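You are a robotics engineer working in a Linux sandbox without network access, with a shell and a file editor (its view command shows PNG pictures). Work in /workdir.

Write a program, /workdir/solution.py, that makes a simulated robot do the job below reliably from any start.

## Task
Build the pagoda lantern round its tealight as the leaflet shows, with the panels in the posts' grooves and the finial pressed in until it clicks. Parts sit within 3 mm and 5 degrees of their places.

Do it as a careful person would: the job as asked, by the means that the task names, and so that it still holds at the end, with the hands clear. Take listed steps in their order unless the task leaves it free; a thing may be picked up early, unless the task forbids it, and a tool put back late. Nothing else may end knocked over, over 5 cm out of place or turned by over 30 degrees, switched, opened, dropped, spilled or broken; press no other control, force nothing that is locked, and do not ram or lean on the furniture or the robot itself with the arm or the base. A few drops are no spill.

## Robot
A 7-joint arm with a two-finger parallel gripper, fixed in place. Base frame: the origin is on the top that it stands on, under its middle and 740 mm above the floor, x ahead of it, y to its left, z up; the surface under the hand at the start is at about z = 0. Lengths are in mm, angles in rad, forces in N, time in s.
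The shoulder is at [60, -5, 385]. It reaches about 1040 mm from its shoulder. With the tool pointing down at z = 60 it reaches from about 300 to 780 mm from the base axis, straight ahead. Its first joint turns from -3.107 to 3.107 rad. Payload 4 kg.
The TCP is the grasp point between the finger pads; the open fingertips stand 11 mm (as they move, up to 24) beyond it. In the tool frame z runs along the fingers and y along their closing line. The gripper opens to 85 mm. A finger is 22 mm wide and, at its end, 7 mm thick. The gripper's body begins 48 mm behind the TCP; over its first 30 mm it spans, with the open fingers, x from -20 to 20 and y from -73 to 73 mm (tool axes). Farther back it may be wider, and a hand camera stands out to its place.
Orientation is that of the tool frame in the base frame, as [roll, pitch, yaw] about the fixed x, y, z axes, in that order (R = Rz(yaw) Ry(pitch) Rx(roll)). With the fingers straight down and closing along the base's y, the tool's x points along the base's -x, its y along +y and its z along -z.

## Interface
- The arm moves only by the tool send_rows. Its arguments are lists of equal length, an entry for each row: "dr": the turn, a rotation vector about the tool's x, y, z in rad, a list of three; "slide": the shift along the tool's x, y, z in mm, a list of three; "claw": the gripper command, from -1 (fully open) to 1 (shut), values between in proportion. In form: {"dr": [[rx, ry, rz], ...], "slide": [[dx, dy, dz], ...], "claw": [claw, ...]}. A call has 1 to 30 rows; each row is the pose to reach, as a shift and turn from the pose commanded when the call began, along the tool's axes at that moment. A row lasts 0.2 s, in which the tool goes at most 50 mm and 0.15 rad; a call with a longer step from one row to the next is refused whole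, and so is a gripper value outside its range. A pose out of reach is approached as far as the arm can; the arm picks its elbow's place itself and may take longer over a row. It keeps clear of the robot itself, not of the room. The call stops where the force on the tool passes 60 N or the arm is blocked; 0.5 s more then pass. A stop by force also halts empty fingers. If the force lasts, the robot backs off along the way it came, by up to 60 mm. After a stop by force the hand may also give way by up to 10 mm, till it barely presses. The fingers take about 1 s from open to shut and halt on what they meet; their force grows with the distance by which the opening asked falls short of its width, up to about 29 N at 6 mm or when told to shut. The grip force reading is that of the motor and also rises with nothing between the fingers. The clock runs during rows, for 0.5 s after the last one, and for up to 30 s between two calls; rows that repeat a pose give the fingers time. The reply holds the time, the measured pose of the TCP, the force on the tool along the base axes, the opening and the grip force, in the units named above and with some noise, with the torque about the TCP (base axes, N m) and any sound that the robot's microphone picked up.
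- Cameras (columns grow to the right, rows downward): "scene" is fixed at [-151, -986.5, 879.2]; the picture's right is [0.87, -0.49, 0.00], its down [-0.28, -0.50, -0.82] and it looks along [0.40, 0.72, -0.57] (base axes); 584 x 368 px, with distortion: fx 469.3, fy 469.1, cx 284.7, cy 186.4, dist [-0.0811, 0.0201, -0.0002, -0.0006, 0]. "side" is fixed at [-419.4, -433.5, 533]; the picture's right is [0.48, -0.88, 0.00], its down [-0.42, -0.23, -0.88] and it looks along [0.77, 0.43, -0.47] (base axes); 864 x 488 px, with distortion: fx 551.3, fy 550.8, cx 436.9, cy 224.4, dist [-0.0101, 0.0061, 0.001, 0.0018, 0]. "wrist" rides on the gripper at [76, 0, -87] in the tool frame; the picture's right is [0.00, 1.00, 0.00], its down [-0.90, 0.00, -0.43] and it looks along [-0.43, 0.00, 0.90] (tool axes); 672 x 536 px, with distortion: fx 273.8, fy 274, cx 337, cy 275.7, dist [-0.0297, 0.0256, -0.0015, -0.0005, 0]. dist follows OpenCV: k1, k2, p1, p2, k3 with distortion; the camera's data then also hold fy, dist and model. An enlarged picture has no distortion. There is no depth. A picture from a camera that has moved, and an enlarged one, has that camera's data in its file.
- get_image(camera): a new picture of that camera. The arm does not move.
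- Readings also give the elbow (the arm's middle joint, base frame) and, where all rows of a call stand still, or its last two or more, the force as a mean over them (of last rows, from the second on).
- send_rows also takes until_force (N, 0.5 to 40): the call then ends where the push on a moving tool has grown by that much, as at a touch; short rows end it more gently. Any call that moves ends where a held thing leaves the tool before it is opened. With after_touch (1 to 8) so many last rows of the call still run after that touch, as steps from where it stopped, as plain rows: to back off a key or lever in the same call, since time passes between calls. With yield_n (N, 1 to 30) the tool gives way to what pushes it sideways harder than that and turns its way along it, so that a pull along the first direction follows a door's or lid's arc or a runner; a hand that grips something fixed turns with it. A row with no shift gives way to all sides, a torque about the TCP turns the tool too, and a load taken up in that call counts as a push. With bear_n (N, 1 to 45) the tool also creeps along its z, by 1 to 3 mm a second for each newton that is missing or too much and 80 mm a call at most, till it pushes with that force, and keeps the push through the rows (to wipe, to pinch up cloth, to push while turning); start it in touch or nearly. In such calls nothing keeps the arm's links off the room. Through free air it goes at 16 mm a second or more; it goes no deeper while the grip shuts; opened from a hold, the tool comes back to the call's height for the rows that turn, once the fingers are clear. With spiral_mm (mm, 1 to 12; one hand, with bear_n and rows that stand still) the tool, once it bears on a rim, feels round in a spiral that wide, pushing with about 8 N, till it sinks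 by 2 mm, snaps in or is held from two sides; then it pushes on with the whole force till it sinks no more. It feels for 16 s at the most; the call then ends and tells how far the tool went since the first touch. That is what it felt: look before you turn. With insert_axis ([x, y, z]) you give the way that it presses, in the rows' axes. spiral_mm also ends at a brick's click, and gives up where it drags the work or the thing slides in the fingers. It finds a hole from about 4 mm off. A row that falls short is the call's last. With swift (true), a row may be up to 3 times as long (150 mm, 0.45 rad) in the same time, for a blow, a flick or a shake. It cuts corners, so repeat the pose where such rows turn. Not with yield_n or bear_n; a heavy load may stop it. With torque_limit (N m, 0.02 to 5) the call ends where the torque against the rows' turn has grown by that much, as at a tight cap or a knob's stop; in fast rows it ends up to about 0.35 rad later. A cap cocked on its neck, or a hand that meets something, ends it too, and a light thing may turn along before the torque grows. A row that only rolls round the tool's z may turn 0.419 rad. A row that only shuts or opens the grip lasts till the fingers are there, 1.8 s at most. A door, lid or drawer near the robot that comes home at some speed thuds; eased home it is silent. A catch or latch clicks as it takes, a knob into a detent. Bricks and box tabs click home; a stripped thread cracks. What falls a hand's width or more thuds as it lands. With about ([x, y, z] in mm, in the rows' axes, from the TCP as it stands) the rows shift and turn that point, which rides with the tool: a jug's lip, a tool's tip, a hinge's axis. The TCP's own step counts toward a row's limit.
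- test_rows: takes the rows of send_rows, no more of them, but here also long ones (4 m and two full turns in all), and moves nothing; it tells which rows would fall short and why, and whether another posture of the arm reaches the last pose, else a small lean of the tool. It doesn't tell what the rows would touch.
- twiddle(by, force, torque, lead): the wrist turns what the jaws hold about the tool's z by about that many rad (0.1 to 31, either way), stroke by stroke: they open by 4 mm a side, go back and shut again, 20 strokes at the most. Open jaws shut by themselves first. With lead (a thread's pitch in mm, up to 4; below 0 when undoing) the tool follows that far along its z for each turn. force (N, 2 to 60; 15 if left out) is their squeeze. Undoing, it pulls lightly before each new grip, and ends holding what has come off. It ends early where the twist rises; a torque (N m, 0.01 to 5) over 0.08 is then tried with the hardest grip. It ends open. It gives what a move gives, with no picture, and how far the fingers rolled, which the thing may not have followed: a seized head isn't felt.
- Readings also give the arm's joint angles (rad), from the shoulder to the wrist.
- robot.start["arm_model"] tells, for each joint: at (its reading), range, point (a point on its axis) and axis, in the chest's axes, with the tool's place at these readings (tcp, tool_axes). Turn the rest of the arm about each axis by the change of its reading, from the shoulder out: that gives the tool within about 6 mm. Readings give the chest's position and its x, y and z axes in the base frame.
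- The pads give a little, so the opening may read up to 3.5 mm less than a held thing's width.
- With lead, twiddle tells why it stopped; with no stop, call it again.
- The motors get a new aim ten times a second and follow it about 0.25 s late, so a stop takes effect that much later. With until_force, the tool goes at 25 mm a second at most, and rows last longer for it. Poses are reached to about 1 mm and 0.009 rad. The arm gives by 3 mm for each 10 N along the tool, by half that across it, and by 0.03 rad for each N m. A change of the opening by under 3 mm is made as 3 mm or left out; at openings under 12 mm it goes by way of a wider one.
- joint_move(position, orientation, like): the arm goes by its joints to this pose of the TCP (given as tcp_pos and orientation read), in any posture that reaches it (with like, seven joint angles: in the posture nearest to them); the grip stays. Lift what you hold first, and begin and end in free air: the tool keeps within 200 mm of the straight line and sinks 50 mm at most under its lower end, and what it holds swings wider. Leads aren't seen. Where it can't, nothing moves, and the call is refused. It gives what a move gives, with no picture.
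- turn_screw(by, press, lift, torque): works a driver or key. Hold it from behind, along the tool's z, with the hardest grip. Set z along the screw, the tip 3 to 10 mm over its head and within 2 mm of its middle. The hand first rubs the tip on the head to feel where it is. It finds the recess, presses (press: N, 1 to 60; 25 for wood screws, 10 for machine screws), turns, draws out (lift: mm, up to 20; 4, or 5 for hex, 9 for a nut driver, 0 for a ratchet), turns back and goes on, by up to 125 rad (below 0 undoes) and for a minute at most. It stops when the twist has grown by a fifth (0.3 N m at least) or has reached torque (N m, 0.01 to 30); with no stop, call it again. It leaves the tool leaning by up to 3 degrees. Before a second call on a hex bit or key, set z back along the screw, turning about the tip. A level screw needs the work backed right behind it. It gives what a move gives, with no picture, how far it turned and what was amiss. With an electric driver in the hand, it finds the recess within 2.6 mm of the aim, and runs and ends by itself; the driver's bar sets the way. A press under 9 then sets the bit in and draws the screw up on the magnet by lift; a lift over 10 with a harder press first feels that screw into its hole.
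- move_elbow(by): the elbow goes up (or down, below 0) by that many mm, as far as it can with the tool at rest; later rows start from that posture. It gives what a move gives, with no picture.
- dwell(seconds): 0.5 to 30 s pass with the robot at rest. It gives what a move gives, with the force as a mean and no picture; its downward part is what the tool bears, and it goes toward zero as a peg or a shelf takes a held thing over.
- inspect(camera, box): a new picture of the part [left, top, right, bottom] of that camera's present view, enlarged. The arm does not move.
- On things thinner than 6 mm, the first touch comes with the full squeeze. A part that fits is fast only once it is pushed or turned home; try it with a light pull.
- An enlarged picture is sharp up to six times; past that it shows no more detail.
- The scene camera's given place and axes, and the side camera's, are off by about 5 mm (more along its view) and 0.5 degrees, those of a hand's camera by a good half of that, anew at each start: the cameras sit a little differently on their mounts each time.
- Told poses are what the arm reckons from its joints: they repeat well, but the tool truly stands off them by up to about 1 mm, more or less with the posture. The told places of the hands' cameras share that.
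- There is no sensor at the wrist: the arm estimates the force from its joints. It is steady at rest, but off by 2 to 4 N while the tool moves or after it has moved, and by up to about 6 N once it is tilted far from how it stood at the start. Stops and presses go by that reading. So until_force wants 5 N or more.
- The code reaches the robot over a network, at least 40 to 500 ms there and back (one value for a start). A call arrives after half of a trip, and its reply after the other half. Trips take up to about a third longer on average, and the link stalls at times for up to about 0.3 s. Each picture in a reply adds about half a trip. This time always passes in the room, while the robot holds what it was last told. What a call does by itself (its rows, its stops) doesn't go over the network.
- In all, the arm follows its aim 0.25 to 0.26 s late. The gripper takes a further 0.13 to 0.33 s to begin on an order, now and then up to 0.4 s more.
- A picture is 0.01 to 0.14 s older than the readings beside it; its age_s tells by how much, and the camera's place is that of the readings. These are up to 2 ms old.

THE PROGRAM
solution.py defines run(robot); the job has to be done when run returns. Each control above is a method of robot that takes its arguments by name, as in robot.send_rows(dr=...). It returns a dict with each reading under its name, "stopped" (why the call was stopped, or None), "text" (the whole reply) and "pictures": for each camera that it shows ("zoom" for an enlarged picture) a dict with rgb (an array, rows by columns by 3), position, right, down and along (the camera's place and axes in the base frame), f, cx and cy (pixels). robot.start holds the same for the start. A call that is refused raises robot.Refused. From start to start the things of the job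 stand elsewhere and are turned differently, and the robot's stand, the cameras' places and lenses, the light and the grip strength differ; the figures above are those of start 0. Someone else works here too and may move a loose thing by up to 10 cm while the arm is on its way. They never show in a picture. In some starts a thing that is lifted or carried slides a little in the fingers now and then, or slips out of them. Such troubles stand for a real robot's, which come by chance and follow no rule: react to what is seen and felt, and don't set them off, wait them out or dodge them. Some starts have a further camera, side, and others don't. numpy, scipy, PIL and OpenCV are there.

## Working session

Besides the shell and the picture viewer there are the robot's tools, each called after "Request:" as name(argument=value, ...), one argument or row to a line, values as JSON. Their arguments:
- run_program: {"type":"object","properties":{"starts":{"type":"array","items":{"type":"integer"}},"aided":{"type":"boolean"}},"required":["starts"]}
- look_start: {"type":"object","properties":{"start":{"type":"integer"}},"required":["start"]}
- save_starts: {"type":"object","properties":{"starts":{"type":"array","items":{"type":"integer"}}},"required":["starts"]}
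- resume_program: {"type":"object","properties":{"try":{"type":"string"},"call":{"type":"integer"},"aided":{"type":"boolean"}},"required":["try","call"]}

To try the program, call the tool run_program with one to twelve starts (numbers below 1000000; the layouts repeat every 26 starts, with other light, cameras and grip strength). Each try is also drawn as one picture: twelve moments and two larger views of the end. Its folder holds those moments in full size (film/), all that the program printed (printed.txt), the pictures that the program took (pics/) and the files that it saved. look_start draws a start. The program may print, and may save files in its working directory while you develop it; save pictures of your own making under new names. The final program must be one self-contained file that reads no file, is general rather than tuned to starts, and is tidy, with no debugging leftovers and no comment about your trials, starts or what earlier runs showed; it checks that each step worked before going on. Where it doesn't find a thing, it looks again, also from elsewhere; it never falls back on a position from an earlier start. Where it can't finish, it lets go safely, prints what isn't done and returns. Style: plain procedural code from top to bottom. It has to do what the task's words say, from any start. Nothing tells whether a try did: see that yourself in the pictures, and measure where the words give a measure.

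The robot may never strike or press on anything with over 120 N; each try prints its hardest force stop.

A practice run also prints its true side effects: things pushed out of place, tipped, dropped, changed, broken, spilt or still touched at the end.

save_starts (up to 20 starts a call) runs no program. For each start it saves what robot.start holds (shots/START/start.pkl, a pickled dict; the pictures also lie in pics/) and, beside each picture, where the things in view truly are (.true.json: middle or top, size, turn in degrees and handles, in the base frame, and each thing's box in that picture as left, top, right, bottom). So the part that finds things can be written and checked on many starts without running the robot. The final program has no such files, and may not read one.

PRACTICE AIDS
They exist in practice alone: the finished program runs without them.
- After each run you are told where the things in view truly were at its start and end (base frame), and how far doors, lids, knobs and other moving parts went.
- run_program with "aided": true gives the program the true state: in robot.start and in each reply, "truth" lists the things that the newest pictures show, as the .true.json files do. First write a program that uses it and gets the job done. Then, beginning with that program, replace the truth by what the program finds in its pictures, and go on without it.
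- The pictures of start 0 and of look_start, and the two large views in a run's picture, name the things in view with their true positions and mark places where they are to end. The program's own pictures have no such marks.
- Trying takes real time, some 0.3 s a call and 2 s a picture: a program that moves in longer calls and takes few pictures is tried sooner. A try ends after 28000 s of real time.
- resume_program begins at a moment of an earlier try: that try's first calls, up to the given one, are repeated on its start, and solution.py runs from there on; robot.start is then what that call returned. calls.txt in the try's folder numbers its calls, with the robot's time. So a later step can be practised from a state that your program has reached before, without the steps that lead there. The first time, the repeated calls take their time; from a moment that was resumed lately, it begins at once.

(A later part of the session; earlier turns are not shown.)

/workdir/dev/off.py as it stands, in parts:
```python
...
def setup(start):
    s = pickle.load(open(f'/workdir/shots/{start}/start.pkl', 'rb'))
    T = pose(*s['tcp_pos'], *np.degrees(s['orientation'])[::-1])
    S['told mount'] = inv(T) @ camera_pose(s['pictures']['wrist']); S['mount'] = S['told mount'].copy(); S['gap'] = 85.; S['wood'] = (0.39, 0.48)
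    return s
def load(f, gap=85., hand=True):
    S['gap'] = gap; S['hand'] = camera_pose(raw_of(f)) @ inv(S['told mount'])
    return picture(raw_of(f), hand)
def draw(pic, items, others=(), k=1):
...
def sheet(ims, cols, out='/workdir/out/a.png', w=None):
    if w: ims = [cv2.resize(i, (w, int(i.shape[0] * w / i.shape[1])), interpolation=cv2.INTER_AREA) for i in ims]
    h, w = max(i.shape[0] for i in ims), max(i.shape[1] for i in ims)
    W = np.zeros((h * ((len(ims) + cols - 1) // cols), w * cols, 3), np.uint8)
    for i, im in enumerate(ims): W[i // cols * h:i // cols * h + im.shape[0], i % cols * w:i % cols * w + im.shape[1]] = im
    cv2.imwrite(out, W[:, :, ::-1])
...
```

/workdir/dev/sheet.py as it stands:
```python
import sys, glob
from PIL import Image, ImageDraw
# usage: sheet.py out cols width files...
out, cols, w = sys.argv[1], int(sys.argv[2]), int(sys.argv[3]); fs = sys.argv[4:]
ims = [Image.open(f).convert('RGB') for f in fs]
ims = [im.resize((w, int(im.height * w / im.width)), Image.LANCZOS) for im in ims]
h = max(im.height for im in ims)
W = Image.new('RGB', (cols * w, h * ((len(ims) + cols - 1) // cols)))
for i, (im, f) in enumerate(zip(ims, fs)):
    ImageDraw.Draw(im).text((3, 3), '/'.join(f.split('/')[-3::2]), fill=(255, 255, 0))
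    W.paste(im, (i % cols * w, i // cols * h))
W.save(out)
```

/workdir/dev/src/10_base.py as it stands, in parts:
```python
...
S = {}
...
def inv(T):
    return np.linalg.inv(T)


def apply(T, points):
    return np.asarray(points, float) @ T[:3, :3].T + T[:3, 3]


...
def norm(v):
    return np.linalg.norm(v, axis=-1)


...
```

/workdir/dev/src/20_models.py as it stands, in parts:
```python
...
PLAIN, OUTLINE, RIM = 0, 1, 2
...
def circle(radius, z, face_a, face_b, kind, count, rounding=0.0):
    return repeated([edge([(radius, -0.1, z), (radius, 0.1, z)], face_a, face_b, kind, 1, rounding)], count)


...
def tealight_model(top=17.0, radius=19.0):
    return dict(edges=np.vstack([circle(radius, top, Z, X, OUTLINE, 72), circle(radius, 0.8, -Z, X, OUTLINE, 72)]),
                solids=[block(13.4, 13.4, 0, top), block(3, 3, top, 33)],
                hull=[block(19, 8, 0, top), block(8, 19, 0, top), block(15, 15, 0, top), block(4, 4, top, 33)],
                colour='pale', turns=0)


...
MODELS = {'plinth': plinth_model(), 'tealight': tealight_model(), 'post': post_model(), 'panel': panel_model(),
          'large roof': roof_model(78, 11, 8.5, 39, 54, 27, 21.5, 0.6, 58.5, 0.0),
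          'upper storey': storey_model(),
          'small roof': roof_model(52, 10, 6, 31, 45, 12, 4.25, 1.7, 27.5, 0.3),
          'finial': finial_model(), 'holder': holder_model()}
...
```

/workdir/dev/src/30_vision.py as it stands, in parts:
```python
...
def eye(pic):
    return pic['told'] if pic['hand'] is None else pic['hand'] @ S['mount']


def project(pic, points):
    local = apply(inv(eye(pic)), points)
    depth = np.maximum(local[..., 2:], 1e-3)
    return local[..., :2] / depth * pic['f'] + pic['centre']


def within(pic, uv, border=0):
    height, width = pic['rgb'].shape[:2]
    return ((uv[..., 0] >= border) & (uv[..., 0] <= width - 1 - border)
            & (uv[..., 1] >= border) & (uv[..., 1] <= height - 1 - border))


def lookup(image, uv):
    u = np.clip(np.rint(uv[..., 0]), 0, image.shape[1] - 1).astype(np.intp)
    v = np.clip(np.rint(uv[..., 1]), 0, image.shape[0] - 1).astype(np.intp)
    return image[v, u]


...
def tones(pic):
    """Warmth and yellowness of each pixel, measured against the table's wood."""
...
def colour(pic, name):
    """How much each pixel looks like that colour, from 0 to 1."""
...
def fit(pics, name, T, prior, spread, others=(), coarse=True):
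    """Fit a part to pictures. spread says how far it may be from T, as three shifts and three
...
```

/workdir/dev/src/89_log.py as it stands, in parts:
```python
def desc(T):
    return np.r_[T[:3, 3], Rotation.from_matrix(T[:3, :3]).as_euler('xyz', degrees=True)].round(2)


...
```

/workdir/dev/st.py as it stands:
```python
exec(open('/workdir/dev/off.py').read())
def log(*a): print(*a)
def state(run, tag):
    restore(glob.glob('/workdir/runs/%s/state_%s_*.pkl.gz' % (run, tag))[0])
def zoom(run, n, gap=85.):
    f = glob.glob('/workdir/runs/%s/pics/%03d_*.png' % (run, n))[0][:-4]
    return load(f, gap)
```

```bash
cd /workdir; for s in 0 3; do tail -12 runs/018_start$s/log.txt | cut -c1-260; done; for s in 22 25; do tail -32 runs/018_start$s/log.txt | cut -c1-300; done
```

```text
[104 259 105] plan tealight cost 27.32 pick [ -2. 542.  46. -18. -15. 130.] place [ 23. 396.  51. -30.  10.  61.]
[104 259 105] plan tealight cost 27.84 pick [  -2.  540.   45.   23.  -22. -133.] place [  22.  393.   50.   34.  -22. -116.]
[104 259 106] plan tealight cost 18.73 pick [ -2. 542.  46. -23.   5.  77.] place [ 22. 394.  51. -16.   4.  61.]
[104 259 107] plan tealight cost 18.85 pick [ -2. 541.  46. -24.   2.  85.] place [ 22. 395.  51. -14.   6.  62.]
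[104 259 107] plan tealight cost 19.02 pick [ -2. 540.  46. -22. -10. 115.] place [ 22. 395.  51. -14.   6.  62.]
[104 259 108] plan tealight cost 25.66 pick [ -2. 536.  45. -19. -26. 144.] place [ 23. 396.  51. -21.  10.  62.]
[104 259 108] plan tealight cost 28.18 pick [ -2. 535.  45. -31. -26. 130.] place [ 22. 398.  51.  19.  27. -25.]
[104 259 109] plan tealight cost 23.31 pick [  -2.  537.   45.   24.  -22. -133.] place [ 23. 395.  51. -23.   8.  61.]
[104 259 109] plan tealight cost 18.91 pick [  -2.  539.   46.   23.   -5. -103.] place [ 22. 394.  51. -16.   4.  61.]
[104 259 110] plan tealight cost 18.55 pick [ -2. 539.  45. -14.   7.  63.] place [ 23. 396.  50. -23.   9.  62.]
[104 259 110] plan tealight no grasp
[105 293 110] END rss 448
[101 260 70] plan tealight cost 26.82 pick [-33. 553.  45. -11. -12. 138.] place [  4. 368.  50. -28.  -1.  86.]
[101 260 70] plan tealight cost 45.63 pick [-33. 547.  45. -23. -33. 145.] place [  5. 367.  48. -50.  -2.  83.]
[101 260 70] plan tealight cost 27.51 pick [ -33.  553.   45.   10.  -12. -140.] place [  3. 368.  50.  28.  -4. -93.]
[101 260 71] plan tealight cost 20.53 pick [ -33.  551.   45.   15.   -6. -111.] place [  3. 368.  50.  28.  -4. -93.]
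[101 260 71] plan tealight cost 20.51 pick [ -33.  550.   45.   16.   -4. -103.] place [  4. 368.  50. -28.  -1.  86.]
[101 260 71] plan tealight cost 26.34 pick [-32. 544.  45. -31. -25. 129.] place [  3. 368.  50. -28.  -0.  85.]
[101 260 71] plan tealight cost 26.31 pick [-33. 543.  45. -27. -29. 137.] place [  3. 368.  50.  28.  -3. -92.]
[101 260 71] plan tealight cost 35.74 pick [-33. 548.  44.  -2.  -8. 168.] place [   4.  372.   48.   -4.    1. -139.]
[101 260 72] plan tealight cost 26.13 pick [ -34.  543.   45.   26.  -31. -140.] place [  3. 368.  50. -28.  -0.  85.]
[101 260 72] plan tealight cost 25.23 pick [ -34.  547.   45.   30.  -11. -110.] place [  3. 368.  50. -20.  -1.  86.]
[101 260 72] plan tealight no grasp
[102 294 72] END rss 452
[300 786 45] press 20.5 [ 5.87  2.05 -3.41] [-2.5, 2.0, 45.0] False
[301 786 45] REPLY send_rows None {'stops so far': '2, the hardest at 64 N'}
[302 789 45] REPLY send_rows None {'stops so far': '2, the hardest at 64 N'}
[303 790 45] finial [376.38  53.55 241.46  -0.45   0.06 -83.69] 0.89
[304 790 45] REPLY send_rows None {'stops so far': '2, the hardest at 64 N'}
[305 793 45] REPLY send_rows stopped in row 12: the force on the tool changed by as much as was asked; the commanded pose now lies on the row's line, as far along as the tool got {'stops so far': '2, the hardest at 64 N'}
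[305 797 45] touch [ 0.55  0.46 -1.68] [-0.7, 0.2, 3.4]
[306 797 45] REPLY send_rows None {'stops so far': '2, the hardest at 64 N'}
[306 799 45] press 3.0 [ 0.85  0.46 -1.78] [-1.7, 0.6, 9.4] False
[307 799 45] REPLY send_rows None {'stops so far': '2, the hardest at 64 N'}
[307 801 45] press 5.5 [ 1.05  0.26 -2.08] [-1.9, 0.5, 20.0] False
[308 801 45] REPLY send_rows None {'stops so far': '2, the hardest at 64 N'}
[308 804 45] press 8.0 [ 1.85  0.26 -2.38] [-3.6, 0.8, 34.4] False
[309 804 45] REPLY send_rows None {'stops so far': '2, the hardest at 64 N'}
[309 808 45] press 10.5 [ 2.85  0.46 -2.68] [-4.3, 0.1, 52.6] False
[310 808 45] REPLY send_rows None {'stops so far': '2, the hardest at 64 N'}
[311 810 45] REPLY send_rows None {'stops so far': '2, the hardest at 64 N'}
[312 812 45] finial [376.57  53.47 241.55  -0.39   0.09 -83.69] 0.85
[313 812 45] REPLY send_rows None {'stops so far': '2, the hardest at 64 N'}
[314 815 45] REPLY send_rows stopped in row 10: the force on the tool changed by as much as was asked; the commanded pose now lies on the row's line, as far along as the tool got {'stops so far': '2, the hardest at 64 N'}
[314 818 45] touch [ 0.8   0.06 -0.59] [-1.2, 0.8, 4.0]
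[315 818 45] REPLY send_rows None {'stops so far': '2, the hardest at 64 N'}
[315 820 45] press 3.0 [ 1.1   0.06 -0.69] [-2.0, 1.1, 10.0] False
[316 820 45] REPLY send_rows None {'stops so far': '2, the hardest at 64 N'}
[316 823 45] press 5.5 [ 1.2   0.26 -0.99] [-2.1, 0.7, 19.8] False
[317 823 45] REPLY send_rows None {'stops so far': '2, the hardest at 64 N'}
[317 826 45] press 8.0 [ 2.1   0.36 -1.29] [-3.4, -0.1, 33.7] False
[318 826 45] REPLY send_rows None {'stops so far': '2, the hardest at 64 N'}
[318 830 45] press 10.5 [ 2.6   0.56 -1.39] [-3.5, 0.8, 55.3] False
[319 830 45] REPLY send_rows None {'stops so far': '2, the hardest at 64 N'}
[320 832 45] REPLY send_rows None {'stops so far': '2, the hardest at 64 N'}
[320 835 45] END rss 452
[345 861 50] press 20.5 [ 1.57  5.6  -4.02] [-2.6, 0.7, 45.5] False
[346 861 50] REPLY send_rows None {'stops so far': '2, the hardest at 63 N'}
[347 863 50] REPLY send_rows None {'stops so far': '2, the hardest at 63 N'}
[348 865 50] finial [271.08 293.21 241.38   0.51   0.08 136.63] 0.86
[349 865 50] REPLY send_rows None {'stops so far': '2, the hardest at 63 N'}
[350 867 50] REPLY send_rows stopped in row 14: the force on the tool changed by as much as was asked; the commanded pose now lies on the row's line, as far along as the tool got {'stops so far': '2, the hardest at 63 N'}
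[350 870 50] touch [ 0.63  0.9  -1.21] [-1.2, 1.3, 0.4]
[351 870 50] REPLY send_rows None {'stops so far': '2, the hardest at 63 N'}
[351 872 50] press 3.0 [ 0.43  0.6  -1.31] [-1.2, 1.4, 6.2] False
[352 872 50] REPLY send_rows None {'stops so far': '2, the hardest at 63 N'}
[352 874 50] press 5.5 [ 0.73  1.7  -1.71] [-2.3, 0.7, 18.5] False
[353 874 50] REPLY send_rows None {'stops so far': '2, the hardest at 63 N'}
[353 877 50] press 8.0 [ 0.63  2.8  -2.01] [-4.4, -1.1, 34.2] False
[354 877 50] REPLY send_rows None {'stops so far': '2, the hardest at 63 N'}
[354 881 50] press 10.5 [ 0.43  3.2  -2.61] [-3.6, -0.6, 56.5] False
[355 881 50] REPLY send_rows None {'stops so far': '2, the hardest at 63 N'}
[356 883 50] REPLY send_rows None {'stops so far': '2, the hardest at 63 N'}
[357 885 50] finial [270.7  290.45 241.67   0.58  -0.02 136.63] 0.89
[358 885 50] REPLY send_rows None {'stops so far': '2, the hardest at 63 N'}
[359 887 50] REPLY send_rows stopped in row 9: the force on the tool changed by as much as was asked; the commanded pose now lies on the row's line, as far along as the tool got {'stops so far': '2, the hardest at 63 N'}
[359 890 50] touch [ 0.37 -0.02  0.65] [-2.1, 1.4, 0.0]
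[360 890 50] REPLY send_rows None {'stops so far': '2, the hardest at 63 N'}
[360 891 50] press 3.0 [0.47 0.18 0.55] [-2.0, 0.7, 7.3] False
[361 891 50] REPLY send_rows None {'stops so far': '2, the hardest at 63 N'}
[361 894 50] press 5.5 [0.37 1.48 0.05] [-1.7, -0.6, 18.2] False
[362 894 50] REPLY send_rows None {'stops so far': '2, the hardest at 63 N'}
[362 896 50] press 8.0 [ 0.27  1.98 -0.35] [-1.8, 1.4, 33.4] False
[363 896 50] REPLY send_rows None {'stops so far': '2, the hardest at 63 N'}
[363 900 50] press 10.5 [ 1.07  3.08 -0.65] [-2.3, 2.6, 54.0] False
[364 900 50] REPLY send_rows None {'stops so far': '2, the hardest at 63 N'}
[365 902 50] REPLY send_rows None {'stops so far': '2, the hardest at 63 N'}
[365 904 50] END rss 476
```

```bash
cd /workdir; for s in 22 25; do grep -v "stops so far': '., the hardest at .. N'}$" runs/018_start$s/log.txt | tail -52 | head -32| cut -c1-240; grep -i -n "click\|sound\|hear" runs/018_start$s/log.txt runs/018_start$s/calls.txt | head; done; for s in 0 3; do grep -n -A14 "take tealight" runs/018_start$s/log.txt | head -24| cut -c1-200; done; sed -n 280,300p runs/018_start22/calls.txt | cut -c1-200
```

```text
[230 598 39]   lowered [-0.11  0.33  0.43] [ 0.02 -0.06  0.05] True [-0.3, 1.2, 0.2]
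[233 603 40] placed large roof [-0.25  0.04  0.09 -0.01  0.06 -0.11] 0.91 true ([375.0, 53.0, 144.0], 141.0, 0, [117.0, 171.0])
[233 603 40] plan upper storey cost 1.03 pick [-53. 504.  50.  -0.   0.  -9.] place [ 10. 320. 211.   0.  -0.  41.]
[237 614 40] take upper storey [ 362.68 -403.46    0.32   -0.01   -0.07   27.84] moved [ 0.03  0.04 -0.48] 0.8 true ([363.0, -404.0, 25.0], 28.0, 0, [0.0, 50.0])
[240 622 40] gap 42.0 35.9 [ 0.37 -0.23 -0.15]
[243 631 40] held upper storey [-0.25  0.05  0.09] [ 0.05 -0.1  -0.05] 0.83
[243 631 41] base large roof [375.61  53.42 116.48  -0.07  -0.01 141.09] [-0.    0.13 -0.13] 1.0
[245 636 41]   lined up [-0.65  0.53] [ 0.1  -0.13  0.21]
[246 640 41]   lowered [0.68 0.08 0.93] [ 0.07 -0.08  0.13] True [-1.6, 0.2, 4.7]
[249 645 41] placed upper storey [ 0.25 -0.24  0.77 -0.25  0.02  0.29] 0.78 true ([375.0, 54.0, 187.0], 141.0, 0, [162.0, 212.0])
[249 645 41] plan small roof cost 10.67 pick [-90. 442.  60. -12.  10.  51.] place [ 10. 322. 265. -10.  12.  41.]
[253 656 41] take small roof [  57.01 -440.15    0.55   -0.12   -0.06   51.18] moved [-0.07 -0.03 -0.34] 0.81 true ([57.0, -440.0, 23.0], 51.0, 0, [0.0, 45.0])
[256 663 41] gap 24.0 37.0 [ 0.11 -0.14 -0.34]
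[259 673 42] held small roof [ 0.26  0.07 -1.59] [-0.06 -3.19 -0.01] 0.82
[259 673 42] base upper storey [375.83  53.92 162.49  -0.21   0.01 141.33] [-0.1  -0.34  0.23] 0.81
[261 678 42]   lined up [-0.07 -0.49] [ 0.01 -0.04 -0.08]
[262 682 42]   lowered [-0.08 -0.63  0.08] [ 0.04  0.02 -0.13] True [-1.3, 0.2, 3.8]
[265 687 42] placed small roof [-0.13 -0.82  0.05  0.12 -0.01 -0.07] 0.86 true ([376.0, 54.0, 228.0], 141.0, 0, [205.0, 250.0])
[270 697 43] examine holder [ 160. -375.    0.] -> [ 159.26 -374.13   -1.52    0.     -0.01   44.95] 0.95
[270 697 43] plan finial cost 45.66 pick [-65. 307.  26. -46.   5.  84.] place [ 13. 323. 272. -59.   7. -97.]
[273 706 44] take finial [ 159.42 -288.34   16.53  180.     74.98 -160.86] moved [-0.55  0.39  0.69] 0.82 true ([180.0, -281.0, 10.0], -26.0, 105, [-9.0, 29.0])
[276 714 44] gap 21.1 37.1 [-0.12 -0.46 -0.64]
[280 728 44] held finial [0.55 0.13 1.13] [-0.1  0.4 -0. ] 0.81
[280 728 44] base small roof [375.98  54.47 206.13  -0.03   0.06 141.31] [0.36 0.13 0.59] 0.92
[282 732 44]   lined up [0.27 0.14] [-0.28 -0.03  0.04]
[283 736 44]   lowered [0.2  0.27 2.68] [-0.19 -0.08  0.01] True [0.9, 2.3, 4.4]
[284 738 44]   lowered [0.12 0.35 2.62] [-0.05 -0.52 -0.04] True [0.7, 3.2, 4.4]
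[287 743 44] placed finial [ 0.13  0.14  0.73 -0.11 -0.24  0.  ] 0.79 true ([376.0, 54.0, 265.0], 110.0, 0, [241.0, 289.0])
[290 753 45] finial [376.8   53.88 242.16  -0.25   0.05 -83.69] 0.88
[292 759 45] touch [ 1.07  0.25 -1.11] [-1.6, 1.7, 4.3]
[293 761 45] press 3.0 [ 0.87  0.25 -1.31] [-1.3, 0.5, 10.4] False
[294 763 45] press 5.5 [ 1.37  0.25 -1.81] [-1.6, 0.7, 19.7] False
runs/018_start22/log.txt:173:[295 763 45] REPLY send_rows None {'heard': 'snap'}
[277 688 46]   lowered [-0.19  0.31 -0.15] [-0.11 -0.06  0.22] True [-0.8, 1.9, -5.0]
[280 692 46] placed large roof [ 0.01  0.19 -0.2  -0.01 -0.09  0.15] 0.87 true ([271.0, 291.0, 144.0], -66.0, 0, [117.0, 171.0])
[280 692 46] plan upper storey cost 10.1 pick [  7. 351.  49.  -3.  16.  12.] place [ 54. 363. 210.   8.  14. -30.]
[283 700 46] take upper storey [404.55  42.86   0.18   0.03   0.02  19.44] moved [-0.47  0.39 -0.45] 0.7 true ([404.0, 42.0, 25.0], 110.0, 0, [0.0, 50.0])
[286 706 46] gap 42.2 43.6 [-0.1  -0.43 -0.52]
[289 714 47] held upper storey [-0.23 -0.03  0.1 ] [ 0.06 -0.03 -0.39] 0.75
[289 714 47] base large roof [271.05 291.74 116.33   0.01  -0.08  23.89] [ 0.22 -0.31  0.02] 0.98
[291 718 47]   lined up [ 0.26 -0.07] [-0.11  0.13  0.23]
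[292 722 47]   lowered [-0.77  0.11  1.05] [-0.1   0.25  0.33] True [-1.6, -0.1, -0.4]
[295 726 47] placed upper storey [-0.55  0.28  0.97  0.    0.07  0.21] 0.81 true ([271.0, 291.0, 187.0], 114.0, 0, [162.0, 212.0])
[295 726 47] plan small roof cost 14.8 pick [-72. 254.  60.   3.  24.  -8.] place [ 54. 363. 265.  12.  21. -30.]
[299 737 47] take small roof [ 138.29 -237.33    0.25   -0.03   -0.01    9.75] moved [ 0.36  0.36 -0.21] 0.82 true ([138.0, -237.0, 23.0], -80.0, 0, [0.0, 45.0])
[302 744 47] gap 23.9 44.0 [ 0.26 -0.06 -0.17]
[306 755 48] held small roof [-0.22 -0.07  0.36] [-0.11  0.12  0.03] 0.82
[306 755 48] base upper storey [270.62 291.56 162.33   0.02  -0.06  24.13] [ 0.16 -0.26  0.03] 0.84
[308 760 48]   lined up [-0.44 -0.  ] [-0.1   0.1   0.07]
[309 764 48]   lowered [ 0.42 -0.44  0.68] [-0.04  0.11  0.15] True [-1.1, 1.8, -0.7]
[312 768 48] placed small roof [ 0.43 -0.62  0.32  0.68  0.02  0.04] 0.88 true ([271.0, 291.0, 228.0], 24.0, 0, [205.0, 250.0])
[314 774 48] plan finial cost 38.28 pick [ 30. 285.  24.  44. -38.  50.] place [ 52. 366. 276.  45.  15. -73.]
[315 776 48] NO ROUTE to pick [ 26. 299. 197.  24.   7. 105.]
[315 776 48] plan finial cost 60.71 pick [  30.  286.   25.   40.  -34. -131.] place [ 51. 359. 274.  53.  -4.  85.]
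[319 789 49] take finial [313.59 174.27  16.53 180.    74.97  79.35] moved [-0.63  0.01  1.77] 0.79 true ([309.0, 152.0, 10.0], -146.0, 105, [-9.0, 29.0])
[322 796 49] gap 21.3 43.4 [ 0.53 -0.05 -0.48]
[326 811 49] held finial [-0.01 -0.02  0.45] [0.04 0.58 0.  ] 0.87
[326 811 49] base small roof [270.7  291.42 205.86   0.33  -0.2  114.13] [-0.58  0.56  0.2 ] 0.89
[328 815 49]   lined up [-0.38 -0.16] [0.03 0.32 0.03]
[329 819 49]   lowered [ 0.18 -0.53  1.84] [-0.2  -0.07 -0.08] True [-1.6, -2.3, -1.8]
[332 823 49] placed finial [-0.09 -0.61  1.36 -0.22 -0.01 -0.  ] 0.88 true ([271.0, 292.0, 265.0], -28.0, 0, [241.0, 289.0])
[335 831 50] finial [270.53 292.57 242.5    0.25   0.03 136.63] 0.88
[337 836 50] touch [ 0.37  0.5  -1.62] [-1.0, -0.1, 0.4]
[338 838 50] press 3.0 [ 0.17  0.8  -1.62] [-1.2, 0.4, 7.1] False
[339 838 50] REPLY send_rows None {'heard': 'snap'}
runs/018_start25/log.txt:183:[339 838 50] REPLY send_rows None {'heard': 'snap'}
36:[91 228 30] take tealight [ 302.14 -364.18    0.09    0.04    0.02    0.  ] moved [-0.45 -0.06 -0.57] 0.99 true ([302.0, -365.0, 17.0], -46.0, 0, [0.0, 33.0])
37-[94 236 30] gap 37.6 28.8 [ 0.2  -0.01 -0.22]
38-[98 246 30] held tealight [ 0.07 -0.03  0.08] [-0.08  0.17  0.  ] 0.92
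39-[98 246 30] base plinth [426.06 152.18  -0.01   0.05  -0.1   84.7 ] [-0.07 -0.04  0.15] 0.97
40-[100 251 30]   lined up [ 0.28 -0.37] [-0.17  0.17  0.03]
41-[101 255 30]   lowered [ 0.38 -0.17 -0.01] [-0.16  0.11 -0.05] True [-0.4, -1.5, 0.3]
42-[104 259 30] placed tealight [ 0.43 -0.17 -2.41 -2.36 -0.99  0.02] 0.53 true ([427.0, 153.0, 35.0], 38.0, 0, [18.0, 51.0])
43-[104 259 30] placed tealight [ 0.26  0.84 -5.25  8.43  2.73  0.2 ] 0.62 true ([427.0, 153.0, 35.0], 38.0, 0, [18.0, 51.0])
44-[104 259 30] plan tealight no grasp
45-[104 259 31] plan tealight cost 18.68 pick [ 15. 519.  45. -15.   4.  75.] place [ 23. 396.  50. -23.   9.  62.]
46-[104 259 32] plan tealight cost 19.04 pick [ 15. 521.  45. -15.  -4. 105.] place [ 23. 396.  50. -23.   9.  62.]
47-[104 259 32] plan tealight cost 25.22 pick [ 16. 520.  44.   3.   7. -23.] place [ 22. 397.  49.   1.  -1. 108.]
48-[104 259 33] plan tealight cost 25.24 pick [ 16. 521.  46. -12.  21.  29.] place [ 22. 394.  51. -16.   4.  61.]
49-[104 259 34] plan tealight cost 24.07 pick [  16.  520.   44.   -5.    6. -143.] place [ 22. 397.  49.   1.  -1. -72.]
50-[104 259 34] plan tealight cost 22.07 pick [ 16. 520.  45. -16.   0.  89.] place [ 22. 393.  50.  -9.   0.  62.]
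34:[88 227 29] take tealight [ 132.97 -457.24   -0.     -0.01   -0.01    0.  ] moved [ 0.12  0.37 -0.2 ] 1.0 true ([133.0, -457.0, 17.0], -46.0, 0, [0.0, 33.0])
35-[91 235 29] gap 36.0 32.7 [ 0.26  0.46 -0.22]
36-[95 246 29] held tealight [ 0.26 -0.12 -0.22] [-0.07 -0.09 -0.02] 0.93
37-[95 246 29] base plinth [428.46  20.34  -0.65  -0.01  -0.08  -0.16] [ 0.07  0.16 -0.18] 0.99
38-[97 251 29]   lined up [-0.71 -0.26] [-0.08 -0.08  0.21]
39-[98 255 29]   lowered [-0.07  0.    0.33] [ 0.01 -0.16 -0.33] True [2.9, 1.5, 2.7]
40-[101 260 29] placed tealight [ 0.21  0.6  -0.24  0.52 -0.01  0.  ] 0.54 true ([429.0, 20.0, 35.0], 44.0, 0, [18.0, 51.0])
41-[101 260 29] placed tealight [ 0.52  0.83 -4.39 10.14 -6.62 -0.6 ] 0.56 true ([429.0, 20.0, 35.0], 44.0, 0, [18.0, 51.0])
42-[101 260 29] plan tealight no grasp
43-[101 260 30] plan tealight cost 19.92 pick [-19. 442.  45. -16.   1.  86.] place [  3. 368.  50.  28.  -4. -93.]
44-[101 260 30] plan tealight cost 21.06 pick [-19. 443.  45. -16.  -1.  94.] place [  4. 368.  50. -28.  -1.  86.]
45-[101 260 31] plan tealight cost 20.62 pick [-19. 444.  44.   7.   4. 123.] place [  4. 374.  48.  -3.   3.  19.]
46-[101 260 31] plan tealight cost 31.42 pick [-18. 444.  44.   4.   7. 153.] place [  4. 374.  48.  -3.   3.  19.]
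47-[101 260 31] plan tealight cost 37.56 pick [ -19.  442.   45.   30.  -27. -132.] place [  2. 366.  48.  50.  -8. -90.]
48-[101 260 31] plan tealight cost 28.06 pick [ -18.  445.   46.   20.  -14. -125.] place [  3. 368.  50.  36.  -4. -92.]
280 728.0 s inspect
281 730.1 s send_rows
282 732.4 s send_rows
283 736.1 s send_rows
284 738.4 s send_rows
285 740.5 s send_rows
286 743.2 s send_rows
287 743.6 s inspect
288 746.2 s send_rows
289 752.7 s send_rows
290 753.1 s inspect
291 755.7 s send_rows
292 758.6 s send_rows
293 760.7 s send_rows
294 763.3 s send_rows
295 766.3 s send_rows
296 769.6 s send_rows
297 772.1 s send_rows
298 776.5 s send_rows
299 780.4 s send_rows
300 785.8 s send_rows
```

```bash
cd /workdir; ls runs/018_start0/pics | tail -6; grep -h "placed tealight" runs/018_start2*/log.txt; python3 dev/sheet.py out/b.png 3 600 runs/018_start0/pics/104_*.png runs/018_start3/pics/101_*.png $(ls runs/016_start22/pics/*_zoom.png | awk -F'/' '{n=$NF+0; if(n>84&&n<100)print}' | tail -1)
```

```text
115_zoom.json
115_zoom.png
123_zoom.json
123_zoom.png
130_zoom.json
130_zoom.png
[91 229 27] placed tealight [ 0.35 -0.32 -0.1   0.09  0.33  0.  ] 1.0 true ([376.0, 54.0, 35.0], -154.0, 0, [18.0, 51.0])
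[117 296 30] placed tealight [-1.06  0.32 -0.84 -0.26  0.4  -0.  ] 0.58 true ([271.0, 291.0, 35.0], -119.0, 0, [18.0, 51.0])
```

View /workdir/out/b.png

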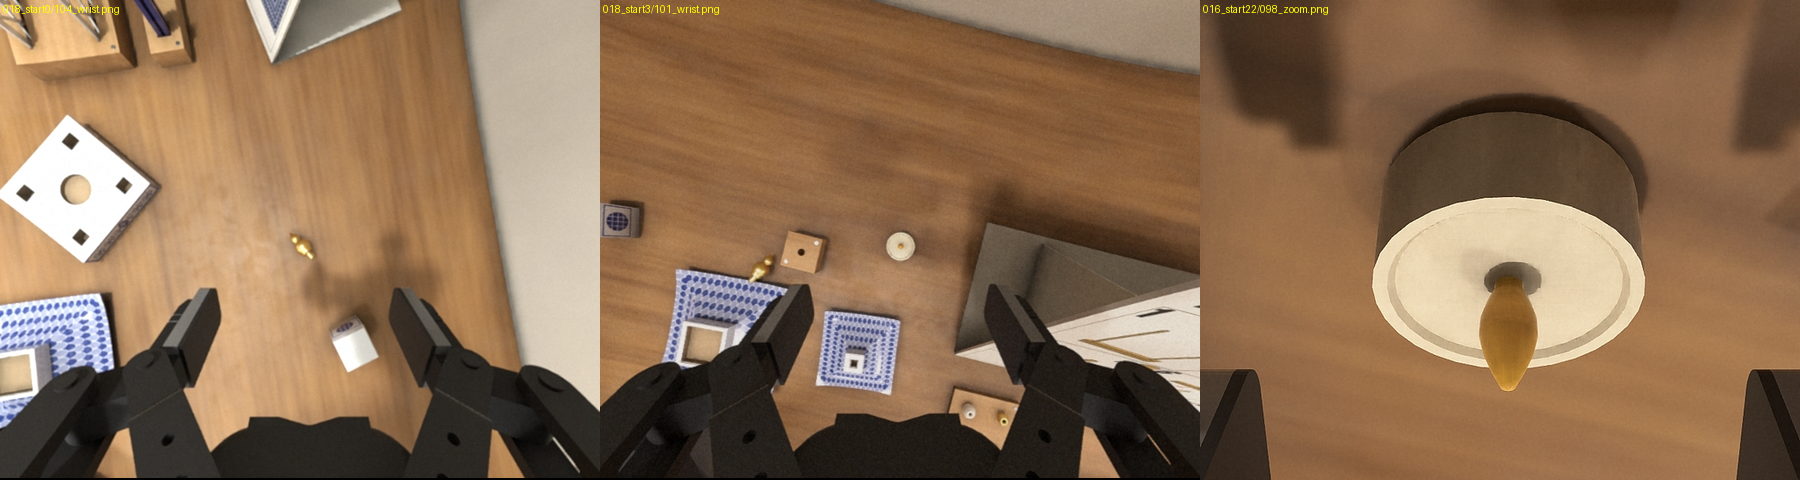

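```bash
cd /workdir; python3 dev/sheet.py out/b.png 4 450 $(ls runs/018_start0/pics/*zoom.png | tail -2) $(ls runs/018_start3/pics/*zoom.png | tail -2)
```

```text
(no output)
```

View /workdir/out/b.png

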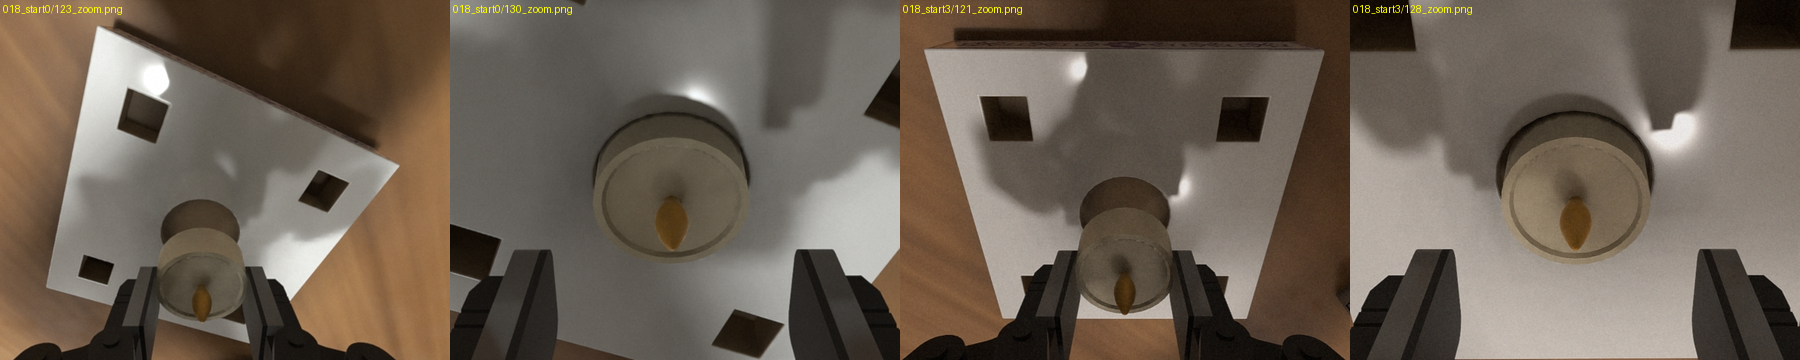

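```bash
cd /workdir; cat > /tmp/t.py <<'EOF'
exec(open('/workdir/dev/st.py').read())
setup(22); state('018_start22','1')
fs=sorted(glob.glob('runs/018_start22/pics/*zoom.png'))
th=[t for t in S['things'] if t['name']=='tealight'][0]
for f in fs:
    p=load(f[:-4],48.)
    d=norm(eye(p)[:3,3]-th['pose'][:3,3])
    if d<170 and within(p,project(p,th['pose'][:3,3])): break
print(f,d)
T,share,_=fit([p],'tealight',th['pose'],th['pose'],(1,1,.3,.1,.1,.01))
print(desc(T),share)
a=np.linspace(0,2*np.pi,90)
img=p['rgb'].mean(2)
cam=apply(inv(T),eye(p)[:3,3]); 
for nm,sel in (('near',np.cos(a-np.arctan2(cam[1],cam[0]))>0.8),('side',abs(np.cos(a-np.arctan2(cam[1],cam[0])))<0.3)):
    print(nm,[(round(r,1),int(lookup(img,project(p,apply(T,np.c_[r*np.cos(a),r*np.sin(a),a*0+17])))[sel].mean())) for r in np.arange(15,20,0.25)])
g=colour(p,'gold'); w=tones(p)[0]
side=np.cross(Z,cam); side/=norm(side)
for z in np.arange(16,36,1.):
    s=np.arange(-6,6,.1); v=lookup(p['rgb'][...,2],project(p,apply(T,z*Z+s[:,None]*side)))
    print(z,round(float((v<70).sum()*0.05),2),end='; ')
m=tealight_model(); m['edges']=np.vstack([m['edges'],circle(17,17,Z,-X,PLAIN,60)]); m['balls']=np.array([(20.5,2.4),(22.5,3.1),(24.5,3.3),(26.5,3),(28.5,2.4),(30.5,1.6),(32,1.)]); m['solids']=m['solids'][:1]
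MODELS['tealight']=m
sheet([draw(p,[('tealight',T)],k=1.5)],1)
EOF
python3 /tmp/t.py
```

```text
runs/018_start22/pics/100_zoom.png 161.98836606661632
[313.16 -59.87   0.1    0.01  -0.     0.  ] 1.0
near [(np.float64(15.0), 190), (np.float64(15.2), 190), (np.float64(15.5), 190), (np.float64(15.8), 190), (np.float64(16.0), 190), (np.float64(16.2), 190), (np.float64(16.5), 189), (np.float64(16.8), 186), (np.float64(17.0), 194), (np.float64(17.2), 200), (np.float64(17.5), 198), (np.float64(17.8), 198), (np.float64(18.0), 199), (np.float64(18.2), 199), (np.float64(18.5), 198), (np.float64(18.8), 210), (np.float64(19.0), 149), (np.float64(19.2), 63), (np.float64(19.5), 76), (np.float64(19.8), 74)]
side [(np.float64(15.0), 176), (np.float64(15.2), 175), (np.float64(15.5), 173), (np.float64(15.8), 165), (np.float64(16.0), 160), (np.float64(16.2), 160), (np.float64(16.5), 161), (np.float64(16.8), 158), (np.float64(17.0), 178), (np.float64(17.2), 185), (np.float64(17.5), 183), (np.float64(17.8), 183), (np.float64(18.0), 182), (np.float64(18.2), 182), (np.float64(18.5), 183), (np.float64(18.8), 187), (np.float64(19.0), 148), (np.float64(19.2), 76), (np.float64(19.5), 87), (np.float64(19.8), 87)]
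16.0 2.4; 17.0 2.25; 18.0 2.55; 19.0 2.95; 20.0 3.25; 21.0 3.6; 22.0 3.7; 23.0 3.9; 24.0 3.85; 25.0 3.75; 26.0 3.65; 27.0 3.45; 28.0 3.15; 29.0 2.95; 30.0 2.85; 31.0 5.8; 32.0 5.8; 33.0 5.6; 34.0 6.0; 35.0 6.0; 
```

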